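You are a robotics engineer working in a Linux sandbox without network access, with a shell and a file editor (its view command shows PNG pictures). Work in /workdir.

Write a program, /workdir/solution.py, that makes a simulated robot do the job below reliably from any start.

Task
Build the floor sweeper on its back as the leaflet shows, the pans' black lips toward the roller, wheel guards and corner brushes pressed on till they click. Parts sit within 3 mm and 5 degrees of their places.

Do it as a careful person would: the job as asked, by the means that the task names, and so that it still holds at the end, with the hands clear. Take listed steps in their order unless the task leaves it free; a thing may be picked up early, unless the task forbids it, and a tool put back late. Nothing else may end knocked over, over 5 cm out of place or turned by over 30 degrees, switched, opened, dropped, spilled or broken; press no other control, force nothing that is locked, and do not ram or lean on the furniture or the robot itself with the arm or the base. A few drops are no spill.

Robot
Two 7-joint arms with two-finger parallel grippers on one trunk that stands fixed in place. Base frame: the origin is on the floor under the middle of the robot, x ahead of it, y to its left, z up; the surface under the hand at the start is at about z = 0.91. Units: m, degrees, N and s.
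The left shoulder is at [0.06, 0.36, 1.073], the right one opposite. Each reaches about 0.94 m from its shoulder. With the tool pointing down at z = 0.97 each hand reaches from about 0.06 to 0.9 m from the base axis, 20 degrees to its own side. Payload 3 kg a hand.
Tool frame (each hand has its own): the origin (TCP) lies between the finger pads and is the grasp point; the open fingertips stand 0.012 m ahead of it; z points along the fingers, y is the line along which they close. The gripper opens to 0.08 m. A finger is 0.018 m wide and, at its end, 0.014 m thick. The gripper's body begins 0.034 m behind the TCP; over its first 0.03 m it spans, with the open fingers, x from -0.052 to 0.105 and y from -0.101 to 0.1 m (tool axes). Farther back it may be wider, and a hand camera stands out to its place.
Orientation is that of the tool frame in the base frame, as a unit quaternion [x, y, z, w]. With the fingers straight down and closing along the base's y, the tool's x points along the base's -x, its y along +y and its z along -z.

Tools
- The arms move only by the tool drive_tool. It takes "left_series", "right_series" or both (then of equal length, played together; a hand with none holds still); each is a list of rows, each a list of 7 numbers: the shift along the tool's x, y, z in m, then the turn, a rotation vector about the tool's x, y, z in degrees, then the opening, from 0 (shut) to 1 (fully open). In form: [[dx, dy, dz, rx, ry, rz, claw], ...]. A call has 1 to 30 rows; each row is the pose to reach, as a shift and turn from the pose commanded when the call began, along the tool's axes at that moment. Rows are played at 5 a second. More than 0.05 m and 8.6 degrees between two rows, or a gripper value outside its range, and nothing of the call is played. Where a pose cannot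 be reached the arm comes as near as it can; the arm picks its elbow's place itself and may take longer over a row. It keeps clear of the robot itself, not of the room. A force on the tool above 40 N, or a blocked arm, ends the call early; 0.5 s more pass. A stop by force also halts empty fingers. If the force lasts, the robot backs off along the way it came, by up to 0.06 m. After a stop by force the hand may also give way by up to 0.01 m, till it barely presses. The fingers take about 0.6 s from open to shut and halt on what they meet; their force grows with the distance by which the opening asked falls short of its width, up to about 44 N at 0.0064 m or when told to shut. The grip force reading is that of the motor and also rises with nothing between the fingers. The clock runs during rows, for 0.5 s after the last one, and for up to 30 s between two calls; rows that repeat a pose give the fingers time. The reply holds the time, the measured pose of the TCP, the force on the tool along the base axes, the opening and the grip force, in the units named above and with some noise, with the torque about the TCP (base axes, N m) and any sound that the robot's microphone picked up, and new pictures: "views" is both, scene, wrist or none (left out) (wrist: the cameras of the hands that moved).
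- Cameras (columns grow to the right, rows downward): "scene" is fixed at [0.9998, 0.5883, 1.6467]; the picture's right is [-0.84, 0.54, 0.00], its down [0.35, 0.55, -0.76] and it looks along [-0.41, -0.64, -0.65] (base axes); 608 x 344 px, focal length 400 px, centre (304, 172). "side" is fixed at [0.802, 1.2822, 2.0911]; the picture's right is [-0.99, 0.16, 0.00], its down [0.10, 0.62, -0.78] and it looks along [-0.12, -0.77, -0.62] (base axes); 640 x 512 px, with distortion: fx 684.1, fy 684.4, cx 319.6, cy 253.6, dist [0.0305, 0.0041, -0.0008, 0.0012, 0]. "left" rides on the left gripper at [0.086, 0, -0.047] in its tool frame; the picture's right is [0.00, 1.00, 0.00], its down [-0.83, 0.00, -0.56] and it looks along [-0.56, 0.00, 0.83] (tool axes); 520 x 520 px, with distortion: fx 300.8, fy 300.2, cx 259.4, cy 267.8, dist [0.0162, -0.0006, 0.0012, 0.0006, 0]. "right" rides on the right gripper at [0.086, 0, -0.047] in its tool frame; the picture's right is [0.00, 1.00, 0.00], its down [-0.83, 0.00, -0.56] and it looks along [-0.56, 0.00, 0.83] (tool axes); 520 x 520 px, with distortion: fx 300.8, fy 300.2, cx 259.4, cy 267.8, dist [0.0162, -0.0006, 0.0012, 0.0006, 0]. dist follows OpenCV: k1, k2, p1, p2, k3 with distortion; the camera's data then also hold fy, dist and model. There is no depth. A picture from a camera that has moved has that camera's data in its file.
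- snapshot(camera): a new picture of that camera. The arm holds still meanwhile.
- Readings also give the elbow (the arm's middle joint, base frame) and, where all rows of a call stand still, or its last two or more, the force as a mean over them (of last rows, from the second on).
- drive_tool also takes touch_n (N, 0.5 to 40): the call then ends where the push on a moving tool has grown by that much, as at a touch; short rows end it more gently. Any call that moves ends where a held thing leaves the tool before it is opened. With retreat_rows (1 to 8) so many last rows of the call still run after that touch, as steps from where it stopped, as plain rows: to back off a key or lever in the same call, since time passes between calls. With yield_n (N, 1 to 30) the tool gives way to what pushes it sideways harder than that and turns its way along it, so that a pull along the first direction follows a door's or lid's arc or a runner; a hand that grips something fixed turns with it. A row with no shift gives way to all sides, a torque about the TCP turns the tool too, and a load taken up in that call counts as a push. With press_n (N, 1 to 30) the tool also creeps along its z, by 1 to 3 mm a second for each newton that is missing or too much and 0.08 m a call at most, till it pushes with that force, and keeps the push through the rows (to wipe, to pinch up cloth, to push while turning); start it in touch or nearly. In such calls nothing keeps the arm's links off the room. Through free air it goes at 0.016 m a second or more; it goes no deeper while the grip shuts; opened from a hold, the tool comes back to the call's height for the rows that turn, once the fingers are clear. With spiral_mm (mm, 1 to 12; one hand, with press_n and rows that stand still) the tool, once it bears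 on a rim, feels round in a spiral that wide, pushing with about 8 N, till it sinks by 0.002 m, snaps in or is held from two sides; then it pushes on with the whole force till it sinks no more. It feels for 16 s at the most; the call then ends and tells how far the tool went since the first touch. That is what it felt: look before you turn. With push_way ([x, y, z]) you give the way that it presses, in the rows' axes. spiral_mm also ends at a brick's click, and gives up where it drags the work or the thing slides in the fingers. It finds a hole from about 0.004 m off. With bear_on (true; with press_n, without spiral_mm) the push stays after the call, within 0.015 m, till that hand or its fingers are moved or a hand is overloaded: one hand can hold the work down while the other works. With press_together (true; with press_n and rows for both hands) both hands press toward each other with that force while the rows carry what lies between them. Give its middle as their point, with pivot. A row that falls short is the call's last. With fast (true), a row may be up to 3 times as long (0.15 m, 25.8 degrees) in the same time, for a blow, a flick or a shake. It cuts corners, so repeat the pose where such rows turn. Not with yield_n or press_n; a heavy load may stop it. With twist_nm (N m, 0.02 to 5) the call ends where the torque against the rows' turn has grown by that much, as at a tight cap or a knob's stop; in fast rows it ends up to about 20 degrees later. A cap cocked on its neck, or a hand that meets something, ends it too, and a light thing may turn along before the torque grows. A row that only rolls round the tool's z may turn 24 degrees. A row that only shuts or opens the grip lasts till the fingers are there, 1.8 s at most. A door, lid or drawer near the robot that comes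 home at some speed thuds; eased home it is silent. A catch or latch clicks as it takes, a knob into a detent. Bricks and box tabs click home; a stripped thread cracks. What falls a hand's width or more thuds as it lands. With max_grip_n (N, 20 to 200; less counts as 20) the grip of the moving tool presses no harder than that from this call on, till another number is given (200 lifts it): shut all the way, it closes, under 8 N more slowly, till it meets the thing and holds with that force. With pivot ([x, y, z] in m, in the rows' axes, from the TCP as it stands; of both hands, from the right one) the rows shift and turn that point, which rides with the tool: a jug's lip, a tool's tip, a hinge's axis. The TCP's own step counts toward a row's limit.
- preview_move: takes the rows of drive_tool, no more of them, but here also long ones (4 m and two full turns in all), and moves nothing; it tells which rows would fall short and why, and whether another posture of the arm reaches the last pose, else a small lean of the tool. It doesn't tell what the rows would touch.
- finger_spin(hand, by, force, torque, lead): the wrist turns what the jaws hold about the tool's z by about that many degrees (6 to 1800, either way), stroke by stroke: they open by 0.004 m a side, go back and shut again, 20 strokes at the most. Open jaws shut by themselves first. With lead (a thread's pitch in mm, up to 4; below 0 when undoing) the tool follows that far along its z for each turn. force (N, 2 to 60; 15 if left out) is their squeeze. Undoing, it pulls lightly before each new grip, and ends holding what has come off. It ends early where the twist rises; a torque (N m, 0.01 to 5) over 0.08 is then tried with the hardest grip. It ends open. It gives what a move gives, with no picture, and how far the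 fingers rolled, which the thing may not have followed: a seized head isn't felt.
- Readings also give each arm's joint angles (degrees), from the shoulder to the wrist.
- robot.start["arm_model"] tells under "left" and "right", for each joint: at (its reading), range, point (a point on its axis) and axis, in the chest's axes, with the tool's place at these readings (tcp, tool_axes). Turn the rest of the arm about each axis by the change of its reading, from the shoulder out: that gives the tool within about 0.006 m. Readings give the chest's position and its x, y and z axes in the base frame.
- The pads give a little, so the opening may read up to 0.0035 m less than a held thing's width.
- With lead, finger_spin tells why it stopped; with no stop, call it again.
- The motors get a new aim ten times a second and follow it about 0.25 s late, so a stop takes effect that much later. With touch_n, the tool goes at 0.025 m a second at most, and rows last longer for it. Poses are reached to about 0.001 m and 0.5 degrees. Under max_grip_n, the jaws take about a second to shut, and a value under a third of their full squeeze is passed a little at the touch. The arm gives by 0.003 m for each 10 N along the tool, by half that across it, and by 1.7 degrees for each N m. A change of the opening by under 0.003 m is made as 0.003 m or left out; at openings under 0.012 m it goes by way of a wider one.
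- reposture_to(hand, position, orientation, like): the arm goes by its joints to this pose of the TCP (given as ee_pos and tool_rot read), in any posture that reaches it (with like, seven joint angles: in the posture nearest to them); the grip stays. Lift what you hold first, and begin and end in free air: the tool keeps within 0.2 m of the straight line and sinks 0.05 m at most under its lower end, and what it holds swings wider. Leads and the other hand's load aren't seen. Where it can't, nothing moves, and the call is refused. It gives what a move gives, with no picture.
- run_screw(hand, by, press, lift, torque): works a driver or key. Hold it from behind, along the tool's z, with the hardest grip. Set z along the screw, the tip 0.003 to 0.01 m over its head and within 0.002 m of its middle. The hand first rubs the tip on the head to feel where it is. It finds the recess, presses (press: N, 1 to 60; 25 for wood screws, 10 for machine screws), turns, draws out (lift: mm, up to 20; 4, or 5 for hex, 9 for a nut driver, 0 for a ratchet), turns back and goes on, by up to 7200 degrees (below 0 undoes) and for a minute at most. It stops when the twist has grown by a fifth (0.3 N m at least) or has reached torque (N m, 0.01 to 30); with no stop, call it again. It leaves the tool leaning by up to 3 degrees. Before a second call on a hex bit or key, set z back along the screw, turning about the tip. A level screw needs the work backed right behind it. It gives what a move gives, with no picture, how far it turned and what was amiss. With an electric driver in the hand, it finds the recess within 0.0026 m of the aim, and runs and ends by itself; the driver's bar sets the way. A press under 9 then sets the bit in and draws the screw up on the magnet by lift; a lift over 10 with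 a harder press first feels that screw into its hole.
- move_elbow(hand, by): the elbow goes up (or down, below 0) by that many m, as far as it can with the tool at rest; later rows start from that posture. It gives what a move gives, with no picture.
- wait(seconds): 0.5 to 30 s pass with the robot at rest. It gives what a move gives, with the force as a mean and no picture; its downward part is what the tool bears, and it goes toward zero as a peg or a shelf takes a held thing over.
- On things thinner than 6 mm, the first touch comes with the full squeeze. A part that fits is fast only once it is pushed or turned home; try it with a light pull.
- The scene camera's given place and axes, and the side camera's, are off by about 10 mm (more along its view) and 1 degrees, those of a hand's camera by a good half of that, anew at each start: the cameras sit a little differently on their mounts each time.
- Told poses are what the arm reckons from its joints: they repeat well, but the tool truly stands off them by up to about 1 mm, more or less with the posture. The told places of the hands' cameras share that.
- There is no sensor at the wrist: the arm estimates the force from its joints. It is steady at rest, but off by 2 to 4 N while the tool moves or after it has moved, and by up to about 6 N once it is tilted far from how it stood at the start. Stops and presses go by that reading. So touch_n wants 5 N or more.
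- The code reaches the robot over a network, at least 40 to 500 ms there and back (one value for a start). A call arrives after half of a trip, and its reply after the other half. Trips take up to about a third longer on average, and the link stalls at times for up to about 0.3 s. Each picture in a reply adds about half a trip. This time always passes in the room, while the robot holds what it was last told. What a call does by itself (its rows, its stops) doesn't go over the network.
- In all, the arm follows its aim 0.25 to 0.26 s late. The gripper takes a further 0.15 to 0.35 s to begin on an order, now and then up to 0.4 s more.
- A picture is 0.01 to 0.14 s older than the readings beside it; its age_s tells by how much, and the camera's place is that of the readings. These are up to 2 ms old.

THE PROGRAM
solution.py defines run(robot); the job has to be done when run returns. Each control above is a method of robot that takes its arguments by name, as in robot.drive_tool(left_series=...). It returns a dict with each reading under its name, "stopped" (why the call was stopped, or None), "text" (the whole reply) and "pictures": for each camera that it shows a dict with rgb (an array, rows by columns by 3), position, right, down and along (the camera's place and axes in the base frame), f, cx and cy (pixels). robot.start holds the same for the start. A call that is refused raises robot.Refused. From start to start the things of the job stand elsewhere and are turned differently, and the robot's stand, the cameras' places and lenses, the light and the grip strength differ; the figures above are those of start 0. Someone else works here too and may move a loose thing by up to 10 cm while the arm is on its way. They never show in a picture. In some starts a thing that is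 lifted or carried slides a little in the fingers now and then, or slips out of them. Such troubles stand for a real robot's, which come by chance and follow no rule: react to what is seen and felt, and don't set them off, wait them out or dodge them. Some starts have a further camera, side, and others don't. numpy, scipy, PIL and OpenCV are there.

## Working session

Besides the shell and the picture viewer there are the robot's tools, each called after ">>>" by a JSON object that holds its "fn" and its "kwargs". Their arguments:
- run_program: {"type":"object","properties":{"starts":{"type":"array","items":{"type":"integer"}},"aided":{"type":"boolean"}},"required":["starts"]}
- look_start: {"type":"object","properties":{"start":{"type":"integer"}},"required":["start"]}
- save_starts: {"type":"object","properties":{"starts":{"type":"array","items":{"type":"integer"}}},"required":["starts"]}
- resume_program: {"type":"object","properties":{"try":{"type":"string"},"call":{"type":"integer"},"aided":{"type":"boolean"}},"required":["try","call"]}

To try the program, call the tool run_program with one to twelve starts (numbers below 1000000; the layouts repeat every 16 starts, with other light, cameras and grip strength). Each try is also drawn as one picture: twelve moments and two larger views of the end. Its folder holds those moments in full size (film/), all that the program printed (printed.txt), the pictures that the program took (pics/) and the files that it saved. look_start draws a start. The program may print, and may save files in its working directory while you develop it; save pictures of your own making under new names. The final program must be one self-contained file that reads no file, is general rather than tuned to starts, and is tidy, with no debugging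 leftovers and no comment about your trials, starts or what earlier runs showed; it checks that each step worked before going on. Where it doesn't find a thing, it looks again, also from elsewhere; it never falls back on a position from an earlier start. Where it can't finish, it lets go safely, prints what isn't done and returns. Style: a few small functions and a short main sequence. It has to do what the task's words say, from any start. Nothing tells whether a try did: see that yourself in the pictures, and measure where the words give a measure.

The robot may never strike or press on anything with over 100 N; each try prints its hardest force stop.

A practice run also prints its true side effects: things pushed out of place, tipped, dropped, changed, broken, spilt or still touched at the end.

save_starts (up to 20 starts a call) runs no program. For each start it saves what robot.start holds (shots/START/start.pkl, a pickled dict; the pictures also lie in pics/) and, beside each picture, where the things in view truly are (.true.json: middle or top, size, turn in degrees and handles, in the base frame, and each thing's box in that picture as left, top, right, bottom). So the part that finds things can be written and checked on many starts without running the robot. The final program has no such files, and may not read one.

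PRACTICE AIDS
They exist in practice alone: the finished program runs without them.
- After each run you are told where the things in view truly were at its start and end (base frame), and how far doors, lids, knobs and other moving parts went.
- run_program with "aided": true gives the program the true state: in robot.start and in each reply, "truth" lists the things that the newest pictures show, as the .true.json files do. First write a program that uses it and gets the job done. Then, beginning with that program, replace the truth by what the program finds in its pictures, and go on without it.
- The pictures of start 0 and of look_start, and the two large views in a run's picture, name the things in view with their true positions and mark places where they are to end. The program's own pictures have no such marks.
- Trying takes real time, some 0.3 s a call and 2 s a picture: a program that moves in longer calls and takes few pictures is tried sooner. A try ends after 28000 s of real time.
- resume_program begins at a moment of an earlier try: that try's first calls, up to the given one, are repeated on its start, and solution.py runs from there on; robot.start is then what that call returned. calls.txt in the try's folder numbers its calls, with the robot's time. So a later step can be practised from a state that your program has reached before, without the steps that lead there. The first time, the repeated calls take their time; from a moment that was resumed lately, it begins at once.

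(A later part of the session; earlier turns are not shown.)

View /workdir/v/a.png

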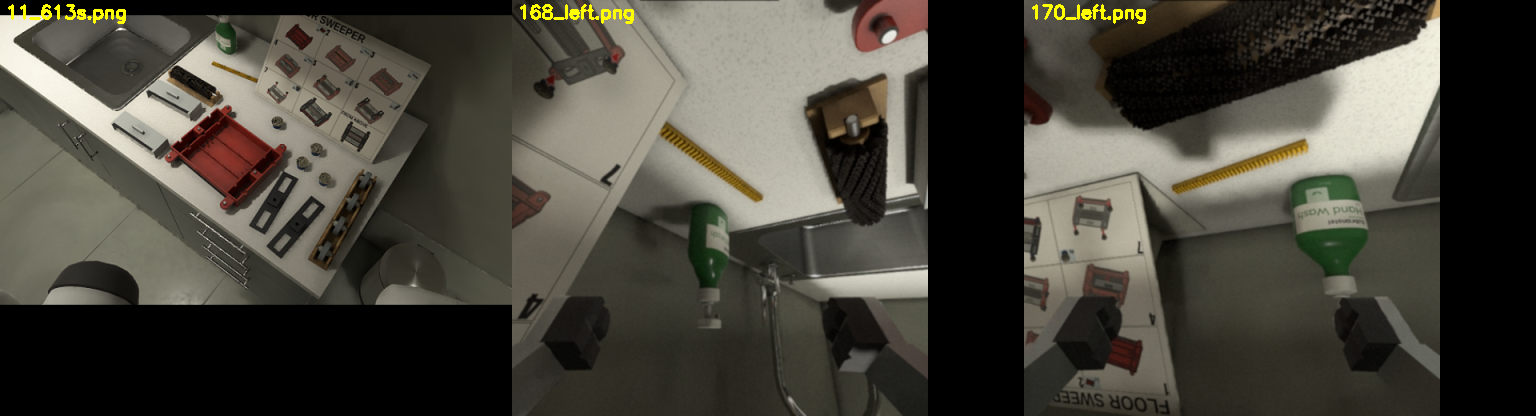

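```bash
cd /workdir && ls && wc -l src/*.py && cat src/f_bench.py
```

```text
__pycache__
a.txt
a_old.py
b.txt
b_old.py
ba0.py
build.sh
cal.py
cch.py
chk.py
d005.npy
dev.py
ds.py
ed.py
endchk.py
ev.py
fallen.py
final.sh
g_old.py
lg.py
lib0.py
mont.py
pics
runs
sh2.py
shots
show.py
solution.py
src
start0
t1.py
t10.py
t11.py
t12.py
t13.py
t14.py
t15.py
t16.py
t17.py
t18.py
t19.py
t2.py
t20.py
t21.py
t22.py
t23.py
t24.py
t3.py
t30.py
t31.py
t32.py
t33.py
t34.py
t35.py
t36.py
t37.py
t38.py
t39.py
t4.py
t40.py
t41.py
t42.py
t5.py
t6.py
t7.py
t8.py
t9.py
tl.py
tu1.py
tu2.py
tu3.py
tune.py
v
x
x005.npy
zoom.py
  205 src/a_geom.py
  236 src/b_vision.py
  113 src/c_search.py
  162 src/d_arm.py
  197 src/e_plan.py
  300 src/f_bench.py
  153 src/g_fallen.py
  457 src/h_work.py
 1823 total


# ---------------------------------------------------------------- the bench

CRUISE = 74 * MM
CEILING = COUNTER_Z + 0.18


def raised(arm, pose, body=None):
    """The pose, lifted until the hand and its load pass over all parts."""
    lowest = moved(pose, arm.body() if body is None else body)[:, 2].min()
    return arm.drawn_to(shift(z=max(COUNTER_Z + CRUISE - lowest, 0)) @ pose)


class Bench:
    """What is known of the counter, and the arms that work at it."""

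    def __init__(self, robot):
        self.robot = robot
        self.arms = [Arm(robot, side) for side in ("left", "right")]
        self.active = None
        self.housing = Thing("housing", None)
        self.things = [self.housing]
        self.astray = []  # parts that have to be found anew, with their last known poses

    def all(self, kind):
        return [thing for thing in self.things if thing.kind == kind]

    def solids(self, *but):
        return [(SHAPES[thing.kind], thing.pose) for thing in self.things if thing not in but]

    def relief(self, *but):
        return Relief(self.housing.pose, self.solids(*but, *(arm.load for arm in self.arms)))

    def set_housing(self, pose):
        self.housing.pose = pose
        for thing in self.things:
            if thing.seat is not None:
                thing.pose = pose @ thing.seat

    def mislay(self, part):
        if part in self.things and part.seat is None:
            self.things.remove(part)
            self.astray.insert(0, part)

    def by_turn(self):
        return sorted(self.arms, key=lambda arm: arm is not self.active)

    def use(self, arm):
        """Makes room for an arm by parking the other."""
        if self.active not in (None, arm):
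            self.travel(self.active, self.active.parked())
        self.active = arm

    def route(self, arm, goal):
        """Poses that rise, pass over the parts and clear of tall things, and come down at the goal."""
        body, relief, frame = arm.body(), self.relief(), self.housing.pose

        def drawn_in(pose, x=None):
            u, v, w = moved(inverse(frame), at(pose))
            return shift(*moved(frame, (u if x is None else x, min(v, -0.03), w)) - at(pose)) @ pose

        start, end, routes = raised(arm, arm.aim), raised(arm, goal), []
        straight, pace = arm.path(start, end), 0.012 if arm.load else 0.04
        bowed = arm.drawn_to(straight[len(straight) // 2], 0.32)
        for stops in ([], [bowed], [drawn_in(start)], [drawn_in(end)], [drawn_in(start), drawn_in(end)],
                      [drawn_in(start, 0)], [drawn_in(end, 0)], [drawn_in(start, 0), drawn_in(end, 0)]):
            poses = np.array([raised(arm, pose, body) for pose in arm.path(start, *stops, end, pace=pace)])
            room = min(min(relief.room(pose, body)[1] for pose in poses), 10 * MM)
            cramped = (arm.wrist(poses)[0] < min(0.29, arm.wrist(start)[0], arm.wrist(end)[0]) - MM).sum()
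            routes.append((room - 10 * MM * (~arm.reaches(poses)).sum() - 0.3 * MM * cramped, list(poses)))
            if routes[-1][0] >= 10 * MM:
                break
        return arm.path(arm.aim, start) + max(routes, key=first)[1] + arm.path(end, goal)

    def travel(self, arm, goal):
        stopped = arm.play(self.route(arm, goal))
        if stopped == FELL_SHORT or not stopped and arm.is_wound():
            note("stuck", inverse(goal) @ arm.pose, arm.reply["text"])
            arm.play(self.route(arm, arm.tucked(heading(at(arm.pose) - arm.shoulder))))
            arm.raise_elbow()
            stopped = arm.play(self.route(arm, goal))
        if stopped:
            note("stuck", inverse(goal) @ arm.pose, arm.reply["text"])
            raise Trouble(f"the {arm.side} arm was stopped on its way: {stopped}")

    def vantage(self, arm, target, turns, pitches, height=0.17):
        """The first free pose from which a hand's camera sees the target, or None."""
        relief, toward = self.relief(), heading(target - arm.shoulder)
        for pitch, yaw in itertools.product(pitches, turns):
            pose = stance((0, 0, 0), toward + yaw, (0, -pitch, 0))
            eye, sight = moved(pose, at(arm.mount)), moved(pose, (-0.45, 0, 0.89))
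            pose = shift(*target - eye + sight * (COUNTER_Z + height + eye[2] - target[2]) / sight[2]) @ pose
            if arm.reaches(pose) and relief.room(pose, arm.body())[1] > 0.03:
                return pose
        return None

    def inspect(self, arm, target, turns=(0, 40, -40), pitches=(-20, -10, 0, 10, 20, 30), height=0.17):
        """A list with a view of the target, which is empty if the arm cannot get one."""
        pose = self.vantage(arm, target, turns, pitches, height)
        if pose is None:
            return []
        self.use(arm)
        self.travel(arm, pose)
        return [arm.look()]


# ---------------------------------------------------------------- the first look round

def glimpse_housing(bench):
    """The housing's rough place from the fixed camera, with its y away from the robot."""
    picture = bench.robot.snapshot(camera="scene")["pictures"]["scene"]
    pose = search([View(picture, camera_pose(picture))], MARKS["housing"], shift(0.55, 0, COUNTER_Z), (0.6, 0.9),
                  range(0, 180, 5), 1, 8 * MM)[0][1]
    return pose if pose[:2, 1] @ at(pose)[:2] > 0 else pose @ turn(z=180)


def solve_mount(arm, views, fits, housing):
    """The camera's mount and the housing's pose that agree best with fits from several sides, and the errors."""
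    corners = np.array([(x, y, 0.04) for x in (-0.1, 0.1) for y in (-0.1, 0.1)])
    seen = [moved(inverse(view.camera) @ found.pose, corners) for view, found in zip(views, fits)]

    def poses(x):
        return arm.told_mount @ from_steps(x[:6]), housing @ shift(*x[6:8]) @ turn(z=x[8])

    def errors(x):
        mount, pose = poses(x)
        return np.array([moved(v.tool @ mount, points) - moved(pose, corners) for v, points in zip(views, seen)]) / MM

    x = least_squares(lambda x: np.r_[errors(x).ravel(), x[:3] / 0.01, x[3:6]], np.zeros(9), loss="cauchy",
                      x_scale=[MM] * 3 + [0.1] * 3 + [MM] * 2 + [0.1]).x
    return *poses(x), np.sqrt((errors(x) ** 2).mean((1, 2)))


def calibrate(bench, arm):
    """Measures how a hand's camera sits, from views of the housing. Returns them, or none if they disagree."""
    views, shape, housing = [], SHAPES["housing"], bench.housing.pose
    for yaw, pitch in ((0, -15), (0, 15), (-60, -10), (-110, -10), (30, 10), (70, -25), (110, -10), (150, -10)):
        target = moved(housing, (0, 0, 0.03))
        yaw += heading(housing[:3, 1]) - heading(target - arm.shoulder)
        views += bench.inspect(arm, target, [yaw], [pitch], 0.175)
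        if len(views) == 1:
            housing = search(views, MARKS["housing"], housing, (0.3, 0.3), up_to(15, 3), 1, 4 * MM)[0][1]
    if len(views) < 3:
        return []
    guesses = [search([view], MARKS["housing"], housing, (0.22, 0.22), up_to(8, 2), 1, 4 * MM)[0][1] for view in views]
    fits = [fit([v], shape, guess, (10, 10, 10, 1.5, 1.5, 3), windows=(20, 14, 10, 6, 3, 2)) for v, guess in zip(views, guesses)]
    for _ in range(2):
        good = [k for k in range(len(fits)) if fits[k].score > 0.75 * max(found.score for found in fits)]
        arm.mount, housing, errors = solve_mount(arm, [views[k] for k in good], [fits[k] for k in good], housing)
        views = [arm.view(view.picture) for view in views]
        fits = [fit([view], shape, housing, (3, 3, 3, 1, 1, 1), windows=(8, 5, 3, 2)) for view in views]
    note("calibrated", arm, housing, errors, fits)
    if len(errors) < 3 or np.median(errors) > 1 or np.median([found.score for found in fits]) < 0.6:
        arm.mount = arm.told_mount
        return []
    bench.set_housing(housing)
    return views


def calibrate_again(bench, arm):
    """A second go, after a new glimpse with the arm out of the way if the housing has not been measured yet."""
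    if all(other.mount is other.told_mount for other in bench.arms):
        bench.use(arm)
        bench.travel(arm, arm.parked())
        bench.housing.pose = glimpse_housing(bench)
    return calibrate(bench, arm)


# Where a thing's own frame lies from the frame of its marks, and the step between the turns that are tried.
RESTS = {"roller": [shift(z=21 * MM)], "pan": [end @ shift(y=25 * MM) for end in ENDS]}
YAW_STEPS = {"comb": 3, "pan": 3, "rack": 4, "cradle": 4, "guard": 5, "roller": 6, "brush": 180}
HOLDERS = {"rack": [("wheel", place) for place in seats((-114, -38, 38, 114), [0], 32)], "cradle": [("roller", shift(z=30 * MM))]}
FLAT = (5, 5, 0.4, 0.3, 0.3, 4)
SNUG = (2, 2, 1, 0.5, 0.5, 1.5)
NEARBY = grid(x=up_to(12, 1.5), y=up_to(12, 1.5), yaw=up_to(6, 1.5))
CLOSE = grid(x=up_to(3, 1), y=up_to(3, 1))


def doubt_of(kind, doubt):
    """A doubt without the turn that leaves a round part as it is."""
    axis = {"roller": 3, "wheel": 4, "brush": 5}.get(kind)
    return [0.01 if k == axis else value for k, value in enumerate(doubt)]


def shown(view, kind, pose):
    """The share of a thing at a pose that lies in a view, clear of the fingers."""
    pixels, inside = view.project(moved(pose, np.vstack([solid.corners for solid in SHAPES[kind]])))
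    return np.mean(inside * sample(view.clear, pixels[None])[0])


def worth(view, kind, pose):
    """How well a view shows a thing at a pose: whole, from above and from near."""
    return shown(view, kind, pose) ** 3 * unit(at(pose) - at(view.camera))[2] ** 2 / apart(view.camera, pose)


def measure(views, kind, guess, doubt, others, trials=NEARBY):
    """Fits a thing in the two views that show it best. Returns the better pose with their mean score."""
    worths = np.array([worth(view, kind, guess) for view in views])
    fits = [hunt(views[k], SHAPES[kind], guess, guess @ trials, doubt_of(kind, doubt), others, 1)
            for k in np.argsort(-worths)[:2] if worths[k] >= 0.5 * worths.max()]
    return max(fits, key=lambda found: found.score)._replace(score=np.mean([found.score for found in fits]))


def is_there(kind, seen, margin=0.0):
    return seen.score > (0.35 if kind == "brush" else 0.5) + margin


def is_free(relief, kind, pose):
    """Whether nothing known stands where this thing is to be."""
    tops = np.vstack([(solid.corners + solid.middle) / 2 for solid in SHAPES[kind]])
    return relief.room(pose, tops)[0] > -2 * MM


def missing(bench, kind):
    return (len(KINDS[kind].seats) if kind in KINDS else 1) - len(bench.all(kind))


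def discover(bench, views, kind):
    """Adds the missing things of a kind to the bench, as far as the views show them lying on the counter."""
    relief, found = bench.relief(), []
    for merit, place in search(views, MARKS[kind], bench.housing.pose @ shift(y=0.08), (0.55, 0.33),
                               range(-90, 90, YAW_STEPS[kind]), missing(bench, kind) + 4, 3 * MM):
        for guess in (place @ rest for rest in RESTS.get(kind, [np.eye(4)])):
            if merit > 0.1 and is_free(relief, kind, guess):
                loads = [(SHAPES[part], guess @ where) for part, where in HOLDERS.get(kind, [])]
                seen = measure(views, kind, guess, FLAT, bench.solids() + loads)
                found.append((merit * seen.score, seen))
    note("discover", bench, kind, found)
    for merit, seen in sorted(found, key=first, reverse=True):
        if merit > 0.08 and is_there(kind, seen) and missing(bench, kind) and is_free(bench.relief(), kind, seen.pose):
            bench.things.append(Thing(kind, seen.pose))


def unpack(bench, views, holder):
    """Adds the parts that lie in a holder to the bench."""
    for kind, place in HOLDERS[holder.kind]:
        guess = holder.pose @ place
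        if missing(bench, kind) and all(apart(guess, part.pose) > 0.02 for part in bench.all(kind)):
            seen = measure(views, kind, guess, SNUG, bench.solids(), CLOSE)
            note("discover", bench, kind, [(seen.score, seen)])
            if seen.score > 0.4:
                bench.things.append(Thing(kind, seen.pose))


def take_stock(bench, views):
    """Looks in the views for whatever is still missing."""
    for kind in (*HOLDERS, "guard", "pan", "comb", "brush", "roller"):
        if missing(bench, kind):
            discover(bench, views, kind)
        for holder in bench.all(kind) if kind in HOLDERS else []:
            unpack(bench, views, holder)


def look_over(bench, arm, turns):
    """Views of the counter round the housing, where this arm is the nearest."""
    spots = [(-0.26, -0.1), (-0.26, 0.03), (-0.26, 0.16), (-0.03, 0.18), (0, -0.15),
             (0.2, -0.1), (0.34, -0.1), (0.34, 0.05), (0.33, 0.22), (0.18, 0.13)]
    targets = [moved(bench.housing.pose, (x, y, 0.02)) for x, y in spots]
    return [view for target in targets if arm is min(bench.arms, key=lambda a: np.linalg.norm(a.shoulder - target))
            for view in bench.inspect(arm, target, turns)]


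def look_at_leaflet(bench, arm):
    """Finds the tall things behind the housing, from three views side by side."""
    frame, views = bench.housing.pose, []
    for x in (-0.06, 0.06, 0.18):
        poses = [stance(moved(frame, (x, y, 0.17)), heading(frame[:3, 1]), (0, -30, 0)) for y in (0, 0.05, -0.06, 0.1)]
        for pose in [pose for pose in poses if arm.reaches(pose)][:1]:
            bench.travel(arm, pose)
            views.append(arm.look())
    bench.things.append(Thing("leaflet", find_leaflet(views, frame)))
    merit, pose = search(views, MARKS["bottle"], frame @ shift(y=0.25), (0.55, 0.25), [0], 1, 5 * MM)[0]
    if merit > 0.4:
        bench.things.append(Thing("bottle", pose))
    return views


def survey(bench):
    """Calibrates the hands that reach the housing, and finds everything on the counter."""
    for arm in bench.arms:
        arm.move(shift(z=min(CEILING - at(arm.pose)[2], 0)) @ arm.pose)
    bench.housing.pose = glimpse_housing(bench)
    bench.arms.sort(key=lambda arm: np.linalg.norm(arm.shoulder - at(bench.housing.pose)))
    bench.active, views = bench.arms[1], []
    bench.arms = [arm for arm in bench.arms if np.linalg.norm(arm.shoulder - at(bench.housing.pose)) < 0.85]
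    for arm in list(bench.arms):
        of_housing = calibrate(bench, arm) or calibrate_again(bench, arm)
        if not of_housing:
            print(f"the {arm.side} hand's camera could not be calibrated, so that hand stays idle")
            bench.arms.remove(arm)
            continue
        views += of_housing
        if not bench.all("leaflet"):
            views += look_at_leaflet(bench, arm)
        views += look_over(bench, arm, (0, 40, -40))
    if not views:
        raise Trouble("the housing is not to be seen")
    note("views", bench, views)
    take_stock(bench, views)
```

```bash
cd /workdir && cat src/a_geom.py src/e_plan.py
```

```text
"""Builds the floor sweeper: comb, roller, pans, wheels, wheel guards and corner brushes.

Poses are 4 x 4 matrices in the base frame. Shapes are written in mm, all else is in m.
Parts are found by their colours and then measured by fitting their shapes to the edges
that a hand camera sees: on the counter, again in the fingers, and at last in their places.
"""
import copy
import functools
import itertools
from collections import Counter, namedtuple
from dataclasses import dataclass, field

import cv2
import numpy as np
from scipy.ndimage import uniform_filter1d
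from scipy.optimize import least_squares, linear_sum_assignment
from scipy.spatial import ConvexHull
from scipy.spatial.transform import Rotation

MM = 0.001
COUNTER_Z = 0.91


# ---------------------------------------------------------------- poses

def shift(x=0.0, y=0.0, z=0.0):
    pose = np.eye(4)
    pose[:3, 3] = x, y, z
    return pose


def turn(x=0.0, y=0.0, z=0.0):
    """The turn by a rotation vector in degrees."""
    pose = np.eye(4)
    pose[:3, :3] = cv2.Rodrigues(np.radians([x, y, z]))[0]
    return pose


def from_steps(steps):
    """The pose for a shift in m and a rotation vector in degrees."""
    return shift(*steps[:3]) @ turn(*steps[3:])


def to_steps(pose):
    return np.r_[pose[:3, 3], Rotation.from_matrix(pose[:3, :3]).as_rotvec(degrees=True)]


def inverse(pose):
    return np.linalg.inv(pose)


def moved(pose, points):
    return np.asarray(points) @ pose[:3, :3].T + pose[:3, 3]


def at(pose):
    return pose[:3, 3]


def heading(vector):
    return np.degrees(np.arctan2(vector[1], vector[0]))


def apart(a, b):
    return np.linalg.norm(at(a) - at(b))


def unit(vectors):
    return vectors / np.maximum(np.linalg.norm(vectors, axis=-1, keepdims=True), 1e-12)


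def first(entry):
    return entry[0]


def ramp(values, low, high):
    return np.clip((values - low) / (high - low), 0, 1)


# ---------------------------------------------------------------- shapes

class Solid:
    """A convex piece of one material, with points along its edges."""

    def __init__(self, corners_mm, material):
        self.material = material
        self.corners = np.array(corners_mm, float) * MM
        hull = ConvexHull(self.corners)
        self.planes = np.unique(hull.equations.round(6), axis=0)
        self.middle = self.corners.mean(0)
        self.radius = np.linalg.norm(self.corners - self.middle, axis=1).max()
        self.edges = np.vstack([self._edge_points(hull, a, b) for a in range(len(hull.simplices))
                                for b in hull.neighbors[a] if a < b
                                and hull.equations[a, :3] @ hull.equations[b, :3] < 0.9999])

    def _edge_points(self, hull, a, b):
        """Rows of: point, direction of the edge, and the normals of its two faces."""
        start, end = self.corners[np.intersect1d(hull.simplices[a], hull.simplices[b])]
        count = int(np.clip(np.linalg.norm(end - start) / (2.5 * MM), 1, 40))
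        points = start + np.outer((np.arange(count) + 0.5) / count, end - start)
        rest = np.r_[unit(end - start), hull.equations[a, :3], hull.equations[b, :3]]
        return np.c_[points, np.tile(rest, (count, 1))]

    def entry(self, eye, rays):
        """How far along each unit ray the solid begins; infinite where the ray misses it."""
        reach = np.full(len(rays), np.inf)
        way = self.middle - eye
        near = way @ way - (rays @ way) ** 2 < self.radius ** 2
        if near.any():
            slope = rays[near] @ self.planes[:, :3].T
            meet = -(self.planes[:, :3] @ eye + self.planes[:, 3]) / np.where(slope == 0, 1e-12, slope)
            enters = np.where(slope < 0, meet, -np.inf).max(1)
            leaves = np.where(slope >= 0, meet, np.inf).min(1)
            reach[near] = np.where((enters < leaves) & (enters > 0), enters, np.inf)
        return reach

    def top(self, pose, x, y):
        """The highest z of the solid, set at a pose, over places x, y; minus infinity beside it."""
        a, b, c, d = (self.planes @ inverse(pose)).T
        z = -(np.multiply.outer(x, a) + np.multiply.outer(y, b) + d) / np.where(abs(c) < 1e-6, 1e-6, c)
        upper = z[..., c > -1e-6].min(-1)
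        return np.where(upper >= z[..., c <= -1e-6].max(-1), upper, -np.inf)


def box(x, y, z, material):
    """A box; a single number for a side stands for that far either way."""
    spans = [(-span, span) if np.isscalar(span) else span for span in (x, y, z)]
    return Solid(list(itertools.product(*spans)), material)


def lathe(axis, rings, material, middle=(0, 0, 0), sides=32):
    """A round piece about the axis 0, 1 or 2, from rings of (place along it, radius)."""
    angles = np.linspace(0, 2 * np.pi, sides, endpoint=False)
    corners = [(radius * np.cos(a), radius * np.sin(a), place) for place, radius in rings for a in angles]
    return Solid(np.roll(corners, axis + 1, axis=1) + middle, material)


def mirrored(solids, axis):
    """The solids, and their mirror images across the axis."""
    flip = np.where(np.arange(3) == axis, -1, 1)
    return solids + [Solid(solid.corners / MM * flip, solid.material) for solid in solids]


def pin(x, y, foot):
    """A polished pin, whose side mirrors the red round it."""
    return [lathe(2, [(foot, 3.9), (foot + 8, 3.9)], "red", (x, y, 0), 12),
            lathe(2, [(foot + 8, 4), (foot + 9.4, 3)], "pin", (x, y, 0), 16)]


def housing_shape():
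    quarter = [box((86, 90), (4.5, 53.5), (28, 40), "red"), box((86, 90), (62.5, 88), (28, 40), "red"),
               box((121, 125), (62.5, 88), (28, 40), "red"), box((62, 86), (7, 9), (4, 9), "red"),
               box((93, 117), (92, 115), (29, 32), "red"),
               lathe(2, [(29, 12), (32, 12)], "red", (105, 115, 0), 24), *pin(105, 115, 32)]
    side = [box((86, 90), 88, (4, 28), "red"), box((121, 125), 88, (4, 28), "red"),
            box((121, 125), 53.5, (28, 40), "red"), box((96, 121), 10, (4, 40), "red"), *pin(105.5, 0, 40)]
    end = [box(125, (88, 92), (4, 40), "red"), box(86, (26, 29), (4, 13), "red"),
           box(119, (92, 96), (11, 24), "plain")]
    return [box(125, 92, (0, 4), "red"), *mirrored(mirrored(quarter, 1) + side, 0), *mirrored(end, 1)]


def guard_shape():
    return [*mirrored([box((10, 23.5), 92, (0, 4), "black")], 0), *mirrored([box(10, (83, 92), (0, 4), "black")], 1),
            box(10, 33.3, (0, 4), "black"), box(14, 16.5, (4, 14), "black")]


def pan_shape():
    return [box(85, 28.5, (34, 36), "grey"), *mirrored([box((83, 85), 28.5, (0, 34), "grey")], 0),
            box(83, (26.5, 28.5), (0, 34), "grey"), box(83, (-24, 26.5), (0, 2), "plain"),
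            box(21, 3.5, (36, 47.5), "grey"), box(77.5, (-28.6, -21.5), (33.9, 36.2), "black")]


def wheel_shape():
    return [lathe(1, [(-7, 22.5), (-5.5, 24), (5.5, 24), (7, 22.5)], "tyre"),
            lathe(1, [(-7.1, 18), (7.1, 18)], "hub"),
            lathe(1, [(-15, 4.5), (-12.5, 7), (12.5, 7), (15, 4.5)], "hub", sides=16),
            lathe(1, [(-19, 3.5), (19, 3.5)], "pin", sides=16)]


def roller_shape():
    end = [lathe(0, [(74, 10.5), (79, 10.5)], "wood", sides=24), lathe(0, [(79, 4), (92.5, 4)], "vague", sides=12),
           lathe(0, [(92.5, 3.9), (94, 3.9)], "steel", sides=64)]
    return [lathe(0, [(-76.5, 21), (76.5, 21)], "black"), *mirrored(end, 0)]


LEAFLET_LEAN = 0.5
SHAPES = {
    "housing": housing_shape(),
    "comb": [box(85, 6, (0, 4.5), "yellow"),
             Solid([(x, side * y, z) for x in (-83.7, 83.7) for y, z in ((6, 4.5), (5.75, 9)) for side in (1, -1)], "yellow")],
    "roller": roller_shape(),
    "cradle": [box(94, 26.5, (0, 5), "wood"), *mirrored([box((85, 92), 16, (5, 27), "wood"),
               *mirrored([box((85, 92), (4.5, 16), (27, 34), "wood")], 1)], 0)],
    "pan": pan_shape(),
    "wheel": wheel_shape(),
    "rack": [box(145, 26, (0, 5), "wood"), *mirrored([box(140, (15.5, 21.5), (5, 28), "wood"), *mirrored(
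        [box((42.5, 109.5), (15.5, 21.5), (28, 35), "wood"), box((118.5, 140), (15.5, 21.5), (28, 35), "wood")], 0),
        box(33.5, (15.5, 21.5), (28, 35), "wood")], 1)],
    "guard": guard_shape(),
    "brush": [lathe(2, [(0, 11.5), (1.5, 13), (9.5, 13)], "blue", sides=72),
              lathe(2, [(9.5, 11.2), (21, 18), (23, 9)], "bristle")],
    "leaflet": [Solid([(x, y, z) for x in (-216, 216) for y, z in ((0, 0), (270 * LEAFLET_LEAN, 270), (170, 0))], "plain"),
                box(600, (175, 300), (0, 500), "plain")],
    "bottle": [lathe(2, [(0, 40), (170, 40)], "plain", sides=12)],
}


# ---------------------------------------------------------------- the parts and how to hold them

class Trouble(Exception):
    """A step went wrong in a way that calls for a new look and a new try."""


@dataclass(eq=False)
class Thing:
    """Something on the counter; seat is its pose in the housing's frame once it is built in."""
    kind: str
    pose: np.ndarray
    seat: np.ndarray = None
    clicked: bool = False
    fell: bool = False
    tried: list = field(default_factory=list)  # the arms that have gone for it, with the tool's pose


class Relief:
    """How high things stand on the counter round the housing, on a millimetre grid."""

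    def __init__(self, housing, things):
        self.to_grid = shift(0.75, 0.5) @ turn(z=-heading(housing[:3, 0])) @ shift(*-at(housing)[:2], -COUNTER_Z)
        heights = np.zeros((1100, 1500), np.float32)
        for solids, pose in things:
            for solid in solids:
                cells = np.clip(moved(self.to_grid @ pose, solid.corners)[:, 1::-1] / MM, 0, np.subtract(heights.shape, 1))
                area = tuple(slice(int(low), int(high) + 1) for low, high in zip(cells.min(0), cells.max(0)))
                y, x = np.mgrid[area] * MM
                heights[area] = np.maximum(heights[area], solid.top(self.to_grid @ pose, x, y))
        self.swollen = [cv2.dilate(heights, cv2.getStructuringElement(cv2.MORPH_ELLIPSE, (n, n))) for n in (3, 11)]

    def room(self, pose, points):
        """How far points at a pose are above everything, if that were 1 mm wider, and if it were 5 mm wider."""
        x, y, z = moved(self.to_grid @ pose, points).T
        rows, columns = np.clip(y / MM + 0.5, 0, 1099).astype(int), np.clip(x / MM + 0.5, 0, 1499).astype(int)
        return [(z - heights[rows, columns]).min() for heights in self.swollen]

    def rest(self, spots, points):
        """For spots on the counter, how high a body with these points round its middle comes to rest over each."""
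        cells = (moved(self.to_grid, spots)[:, None, :2] + (points @ self.to_grid[:3, :3].T)[:, :2]) / MM
        return (sample(self.swollen[0], cells) - points[:, 2]).max(1)


def seats(xs, ys, z, yaw=0):
    return [shift(x * MM, y * MM, z * MM) @ turn(z=yaw) for x in xs for y in ys]


def up_to(limit, step):
    return np.arange(-limit, limit + step / 2, step)


ENDS = (turn(z=0), turn(z=180))


@dataclass
class Kind:
    """How a kind of part is held and where it goes; in mm and degrees in its own frame."""
    seats: list  # its places in the housing's frame
    depth: float  # how far above its seat it can first meet the housing
    perch: float  # how far above its seat it stays at the least if it has missed the way in
    ends: tuple  # two points of it that tell whether it is down
    width: float  # what the fingers close on, along its y
    tips: float  # how low the fingertips may go
    twins: tuple = ENDS  # turns that leave it looking the same
    offsets: tuple = (0,)  # places along its x where it may be held
    leans: tuple = (0,)  # turns of the tool about its y
    rolls: tuple = (0,)  # turns of the tool about its x, which the closing fingers make it follow
    clicks: bool = False


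LONG = ((-85, 0, 0), (85, 0, 0))
KINDS = {
    "comb": Kind(seats([0], [0], 4), 36, 3.5, LONG, 11.5, 1.5, ENDS, up_to(80, 10), up_to(40, 5), up_to(12, 2)),
    "roller": Kind(seats([0], [0], 34.5), 10, 7.5, LONG, 41.5, -8, ENDS, up_to(60, 15), up_to(40, 5), up_to(42, 1)),
    "pan": Kind(seats([0], [58.5], 4) + seats([0], [-58.5], 4, 180), 36, 5, LONG, 7.5, 37.5,
                ENDS[:1], up_to(10, 10), up_to(30, 5), up_to(6, 3)),
    "wheel": Kind(seats([-105.5, 105.5], [58, -58], 32, 90), 15, 6.5, ((0, -17, 0), (0, 17, 0)), 14, 10,
                  tuple(end @ turn(y=a) for end in ENDS for a in up_to(30, 15))),
    "guard": Kind(seats([-105.5, 105.5], [0], 40), 16, 6.5, ((0, -40, 0), (0, 40, 0)), 32.5, 5.5,
                  leans=up_to(20, 10), clicks=True),
    "brush": Kind(seats([-105, 105], [115, -115], 32), 9, 6.5, ((0, 0, 0), (0, 0, 0)), 35, 8.5,
                  tuple(turn(z=a) for a in range(0, 360, 15)), leans=up_to(30, 10), clicks=True),
}
LEDGES = seats([-105.5, 105.5], [30, -30], 40)  # where the comb can lie across the walls for a new grip
SPARE = 7 * MM
HOVER = 55 * MM

# Fingers that close on a part askew, or off its middle, move it on the counter: by so many degrees and mm.
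Nudge = namedtuple("Nudge", "skew rake")
NO_NUDGE = Nudge(0, 0)
NUDGES = [[NO_NUDGE], [Nudge(0, rake) for rake in (22, -22)], [Nudge(skew, 0) for skew in (15, -15)],
          [Nudge(skew, rake) for skew in (10, -10) for rake in (0, 12, -12)], [Nudge(skew, 0) for skew in (20, -20)]]

# A plan takes a part as if it were turned by twin, with the tool at grasp in that frame, to a target in the
# housing's frame, or with none to a free spot. With a nudge, it only moves the part to where it can be taken so.
Plan = namedtuple("Plan", "cost arm part width twin grasp target nudge", defaults=[None] * 6 + [NO_NUDGE])
NO_PLAN = Plan(np.inf)


def opening_for(width, nudge=NO_NUDGE):
    return round((width + abs(nudge.skew) / 2 + 2 * abs(nudge.rake)) * MM + SPARE, 3)


def gap(kind, pose, other):
    """How far the ends of a part at one pose are from its ends at another, as two vectors."""
    ends = np.array(KINDS[kind].ends) * MM
    return min((moved(pose, ends) - moved(other, way) for way in (ends, ends[::-1])), key=np.linalg.norm)


def about(point, rotation):
    return shift(*point) @ rotation @ shift(*-np.array(point))


@functools.cache
def grasps(kind):
    """The ways to hold a part, as (cost, the tool's pose in the part's frame), the plainest first."""
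    spec, ways = KINDS[kind], []
    for offset, lean, end, higher in itertools.product(spec.offsets, spec.leans, ENDS, (0, 1.5, 3, 4.5)):
        pose = turn(y=lean) @ end @ DOWN
        height = spec.tips + higher - moved(pose, [(-9, 0, 12), (9, 0, 12)])[:, 2].min()
        ways.append((abs(offset) / 20 + abs(lean) / 10 + higher ** 2 / 6, shift(offset * MM, 0, height * MM) @ pose))
    return sorted(ways, key=first)


@functools.cache
def ways_round(kind, offset, nudge):
    """The turns of a part that the fingers may take it as having, and their costs."""
    spec, is_round = KINDS[kind], kind == "roller"
    point = (offset, 0, 0 if is_round else (spec.tips + 4) * MM)
    push = shift(y=nudge.rake * MM) @ turn(z=nudge.skew)
    turns = [twin @ about(point, push @ turn(x=roll)) for twin in spec.twins for roll in spec.rolls]
    return np.array(turns), np.tile(np.abs(spec.rolls) / (20 if is_round else 4), len(spec.twins))


def hazard(pose, jaws, relief):
    """How near the hand comes to things at a pose and on its way there; infinite if it would meet them."""
    hand, wide_hand = np.min([relief.room(pose @ shift(z=-back), HAND_SKIN) for back in (0, 0.02, HOVER)], axis=0)
    tips, wide_tips = relief.room(pose, jaws) if hand > 0.7 * MM else (0, 0)
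    return 8 * MM / hand + (wide_hand < 0) + 0.5 * (wide_tips < 0) if tips > 0.7 * MM else np.inf


def easiest(arm, poses, costs, limit, jaws, relief):
    """Of some poses with their costs, the least awkward one that stays under a limit, as (cost, index)."""
    distance, twist = arm.wrist(poses)
    costs = costs + (twist / 150) ** 2 + 3 * (1 + poses[:, 2, 2]) + ramp(distance, 0.7, 0.72)
    costs += 3 * ~arm.reaches(shift(z=HOVER) @ poses)
    costs[~(arm.reaches(poses) & arm.reaches(poses @ shift(z=-0.01)))] = np.inf
    best = np.inf, 0
    for index in np.argsort(costs):
        if costs[index] >= min(best[0], limit):
            break
        best = min(best, (costs[index] + hazard(poses[index], jaws, relief), index))
    return best


def staleness(part, arm, poses):
    """A cost for tool poses that are like those with which an arm has gone for a part before."""
    return 1.5 * sum(abs(poses - pose).max((1, 2)) < 0.3 for hand, pose in part.tried if hand is arm)


def plan(bench, part, targets, relief, nudge=NO_NUDGE):
    """The best arm and grasp to take a part from where it lies to one of the targets."""
    best, width = NO_PLAN, KINDS[part.kind].width
    jaws = jaws_skin(opening_for(width, nudge))
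    places = np.array([target @ twin for target in targets for twin in KINDS[part.kind].twins])
    for (cost, grasp), arm in itertools.product(grasps(part.kind), bench.arms):
        turns, costs = ways_round(part.kind, grasp[0, 3], nudge)
        cost += 0.7 * (arm is not bench.active)
        if cost < best.cost:
            poses = part.pose @ turns @ grasp
            cost, take = easiest(arm, poses, cost + costs + staleness(part, arm, poses), best.cost, jaws, relief)
        if cost < best.cost:
            cost, place = easiest(arm, bench.housing.pose @ places @ grasp, cost, best.cost, jaws, relief)
        if cost < best.cost:
            best = Plan(cost, arm, part, width, turns[take], grasp, places[place], nudge)
    return best


def free_seats(bench, kind):
    taken = [part.seat for part in bench.all(kind) if part.seat is not None]
    return [seat for seat in KINDS[kind].seats if all(apart(seat, other) > 0.01 for other in taken)]


def plan_fitting(bench, parts):
    """The best move for one of some like parts: straight to a seat, else by way of a ledge or a nudge."""
    kind, reliefs = parts[0].kind, [(part, bench.relief(part)) for part in parts]
    ways = [[plan(bench, part, [seat], relief) for seat in free_seats(bench, kind)] for part, relief in reliefs]
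    rows, columns = linear_sum_assignment([[min(way.cost, 100) for way in row] for row in ways])
    best = min((ways[row][column] for row, column in zip(rows, columns)), key=first)
    for (part, relief), nudges in itertools.product(reliefs, NUDGES):
        if best is NO_PLAN:
            targets = LEDGES if kind == "comb" else free_seats(bench, kind)
            best = min((plan(bench, part, targets, relief, nudge) for nudge in nudges
                        if opening_for(KINDS[kind].width, nudge) <= OPEN), key=first, default=NO_PLAN)
    return best
```

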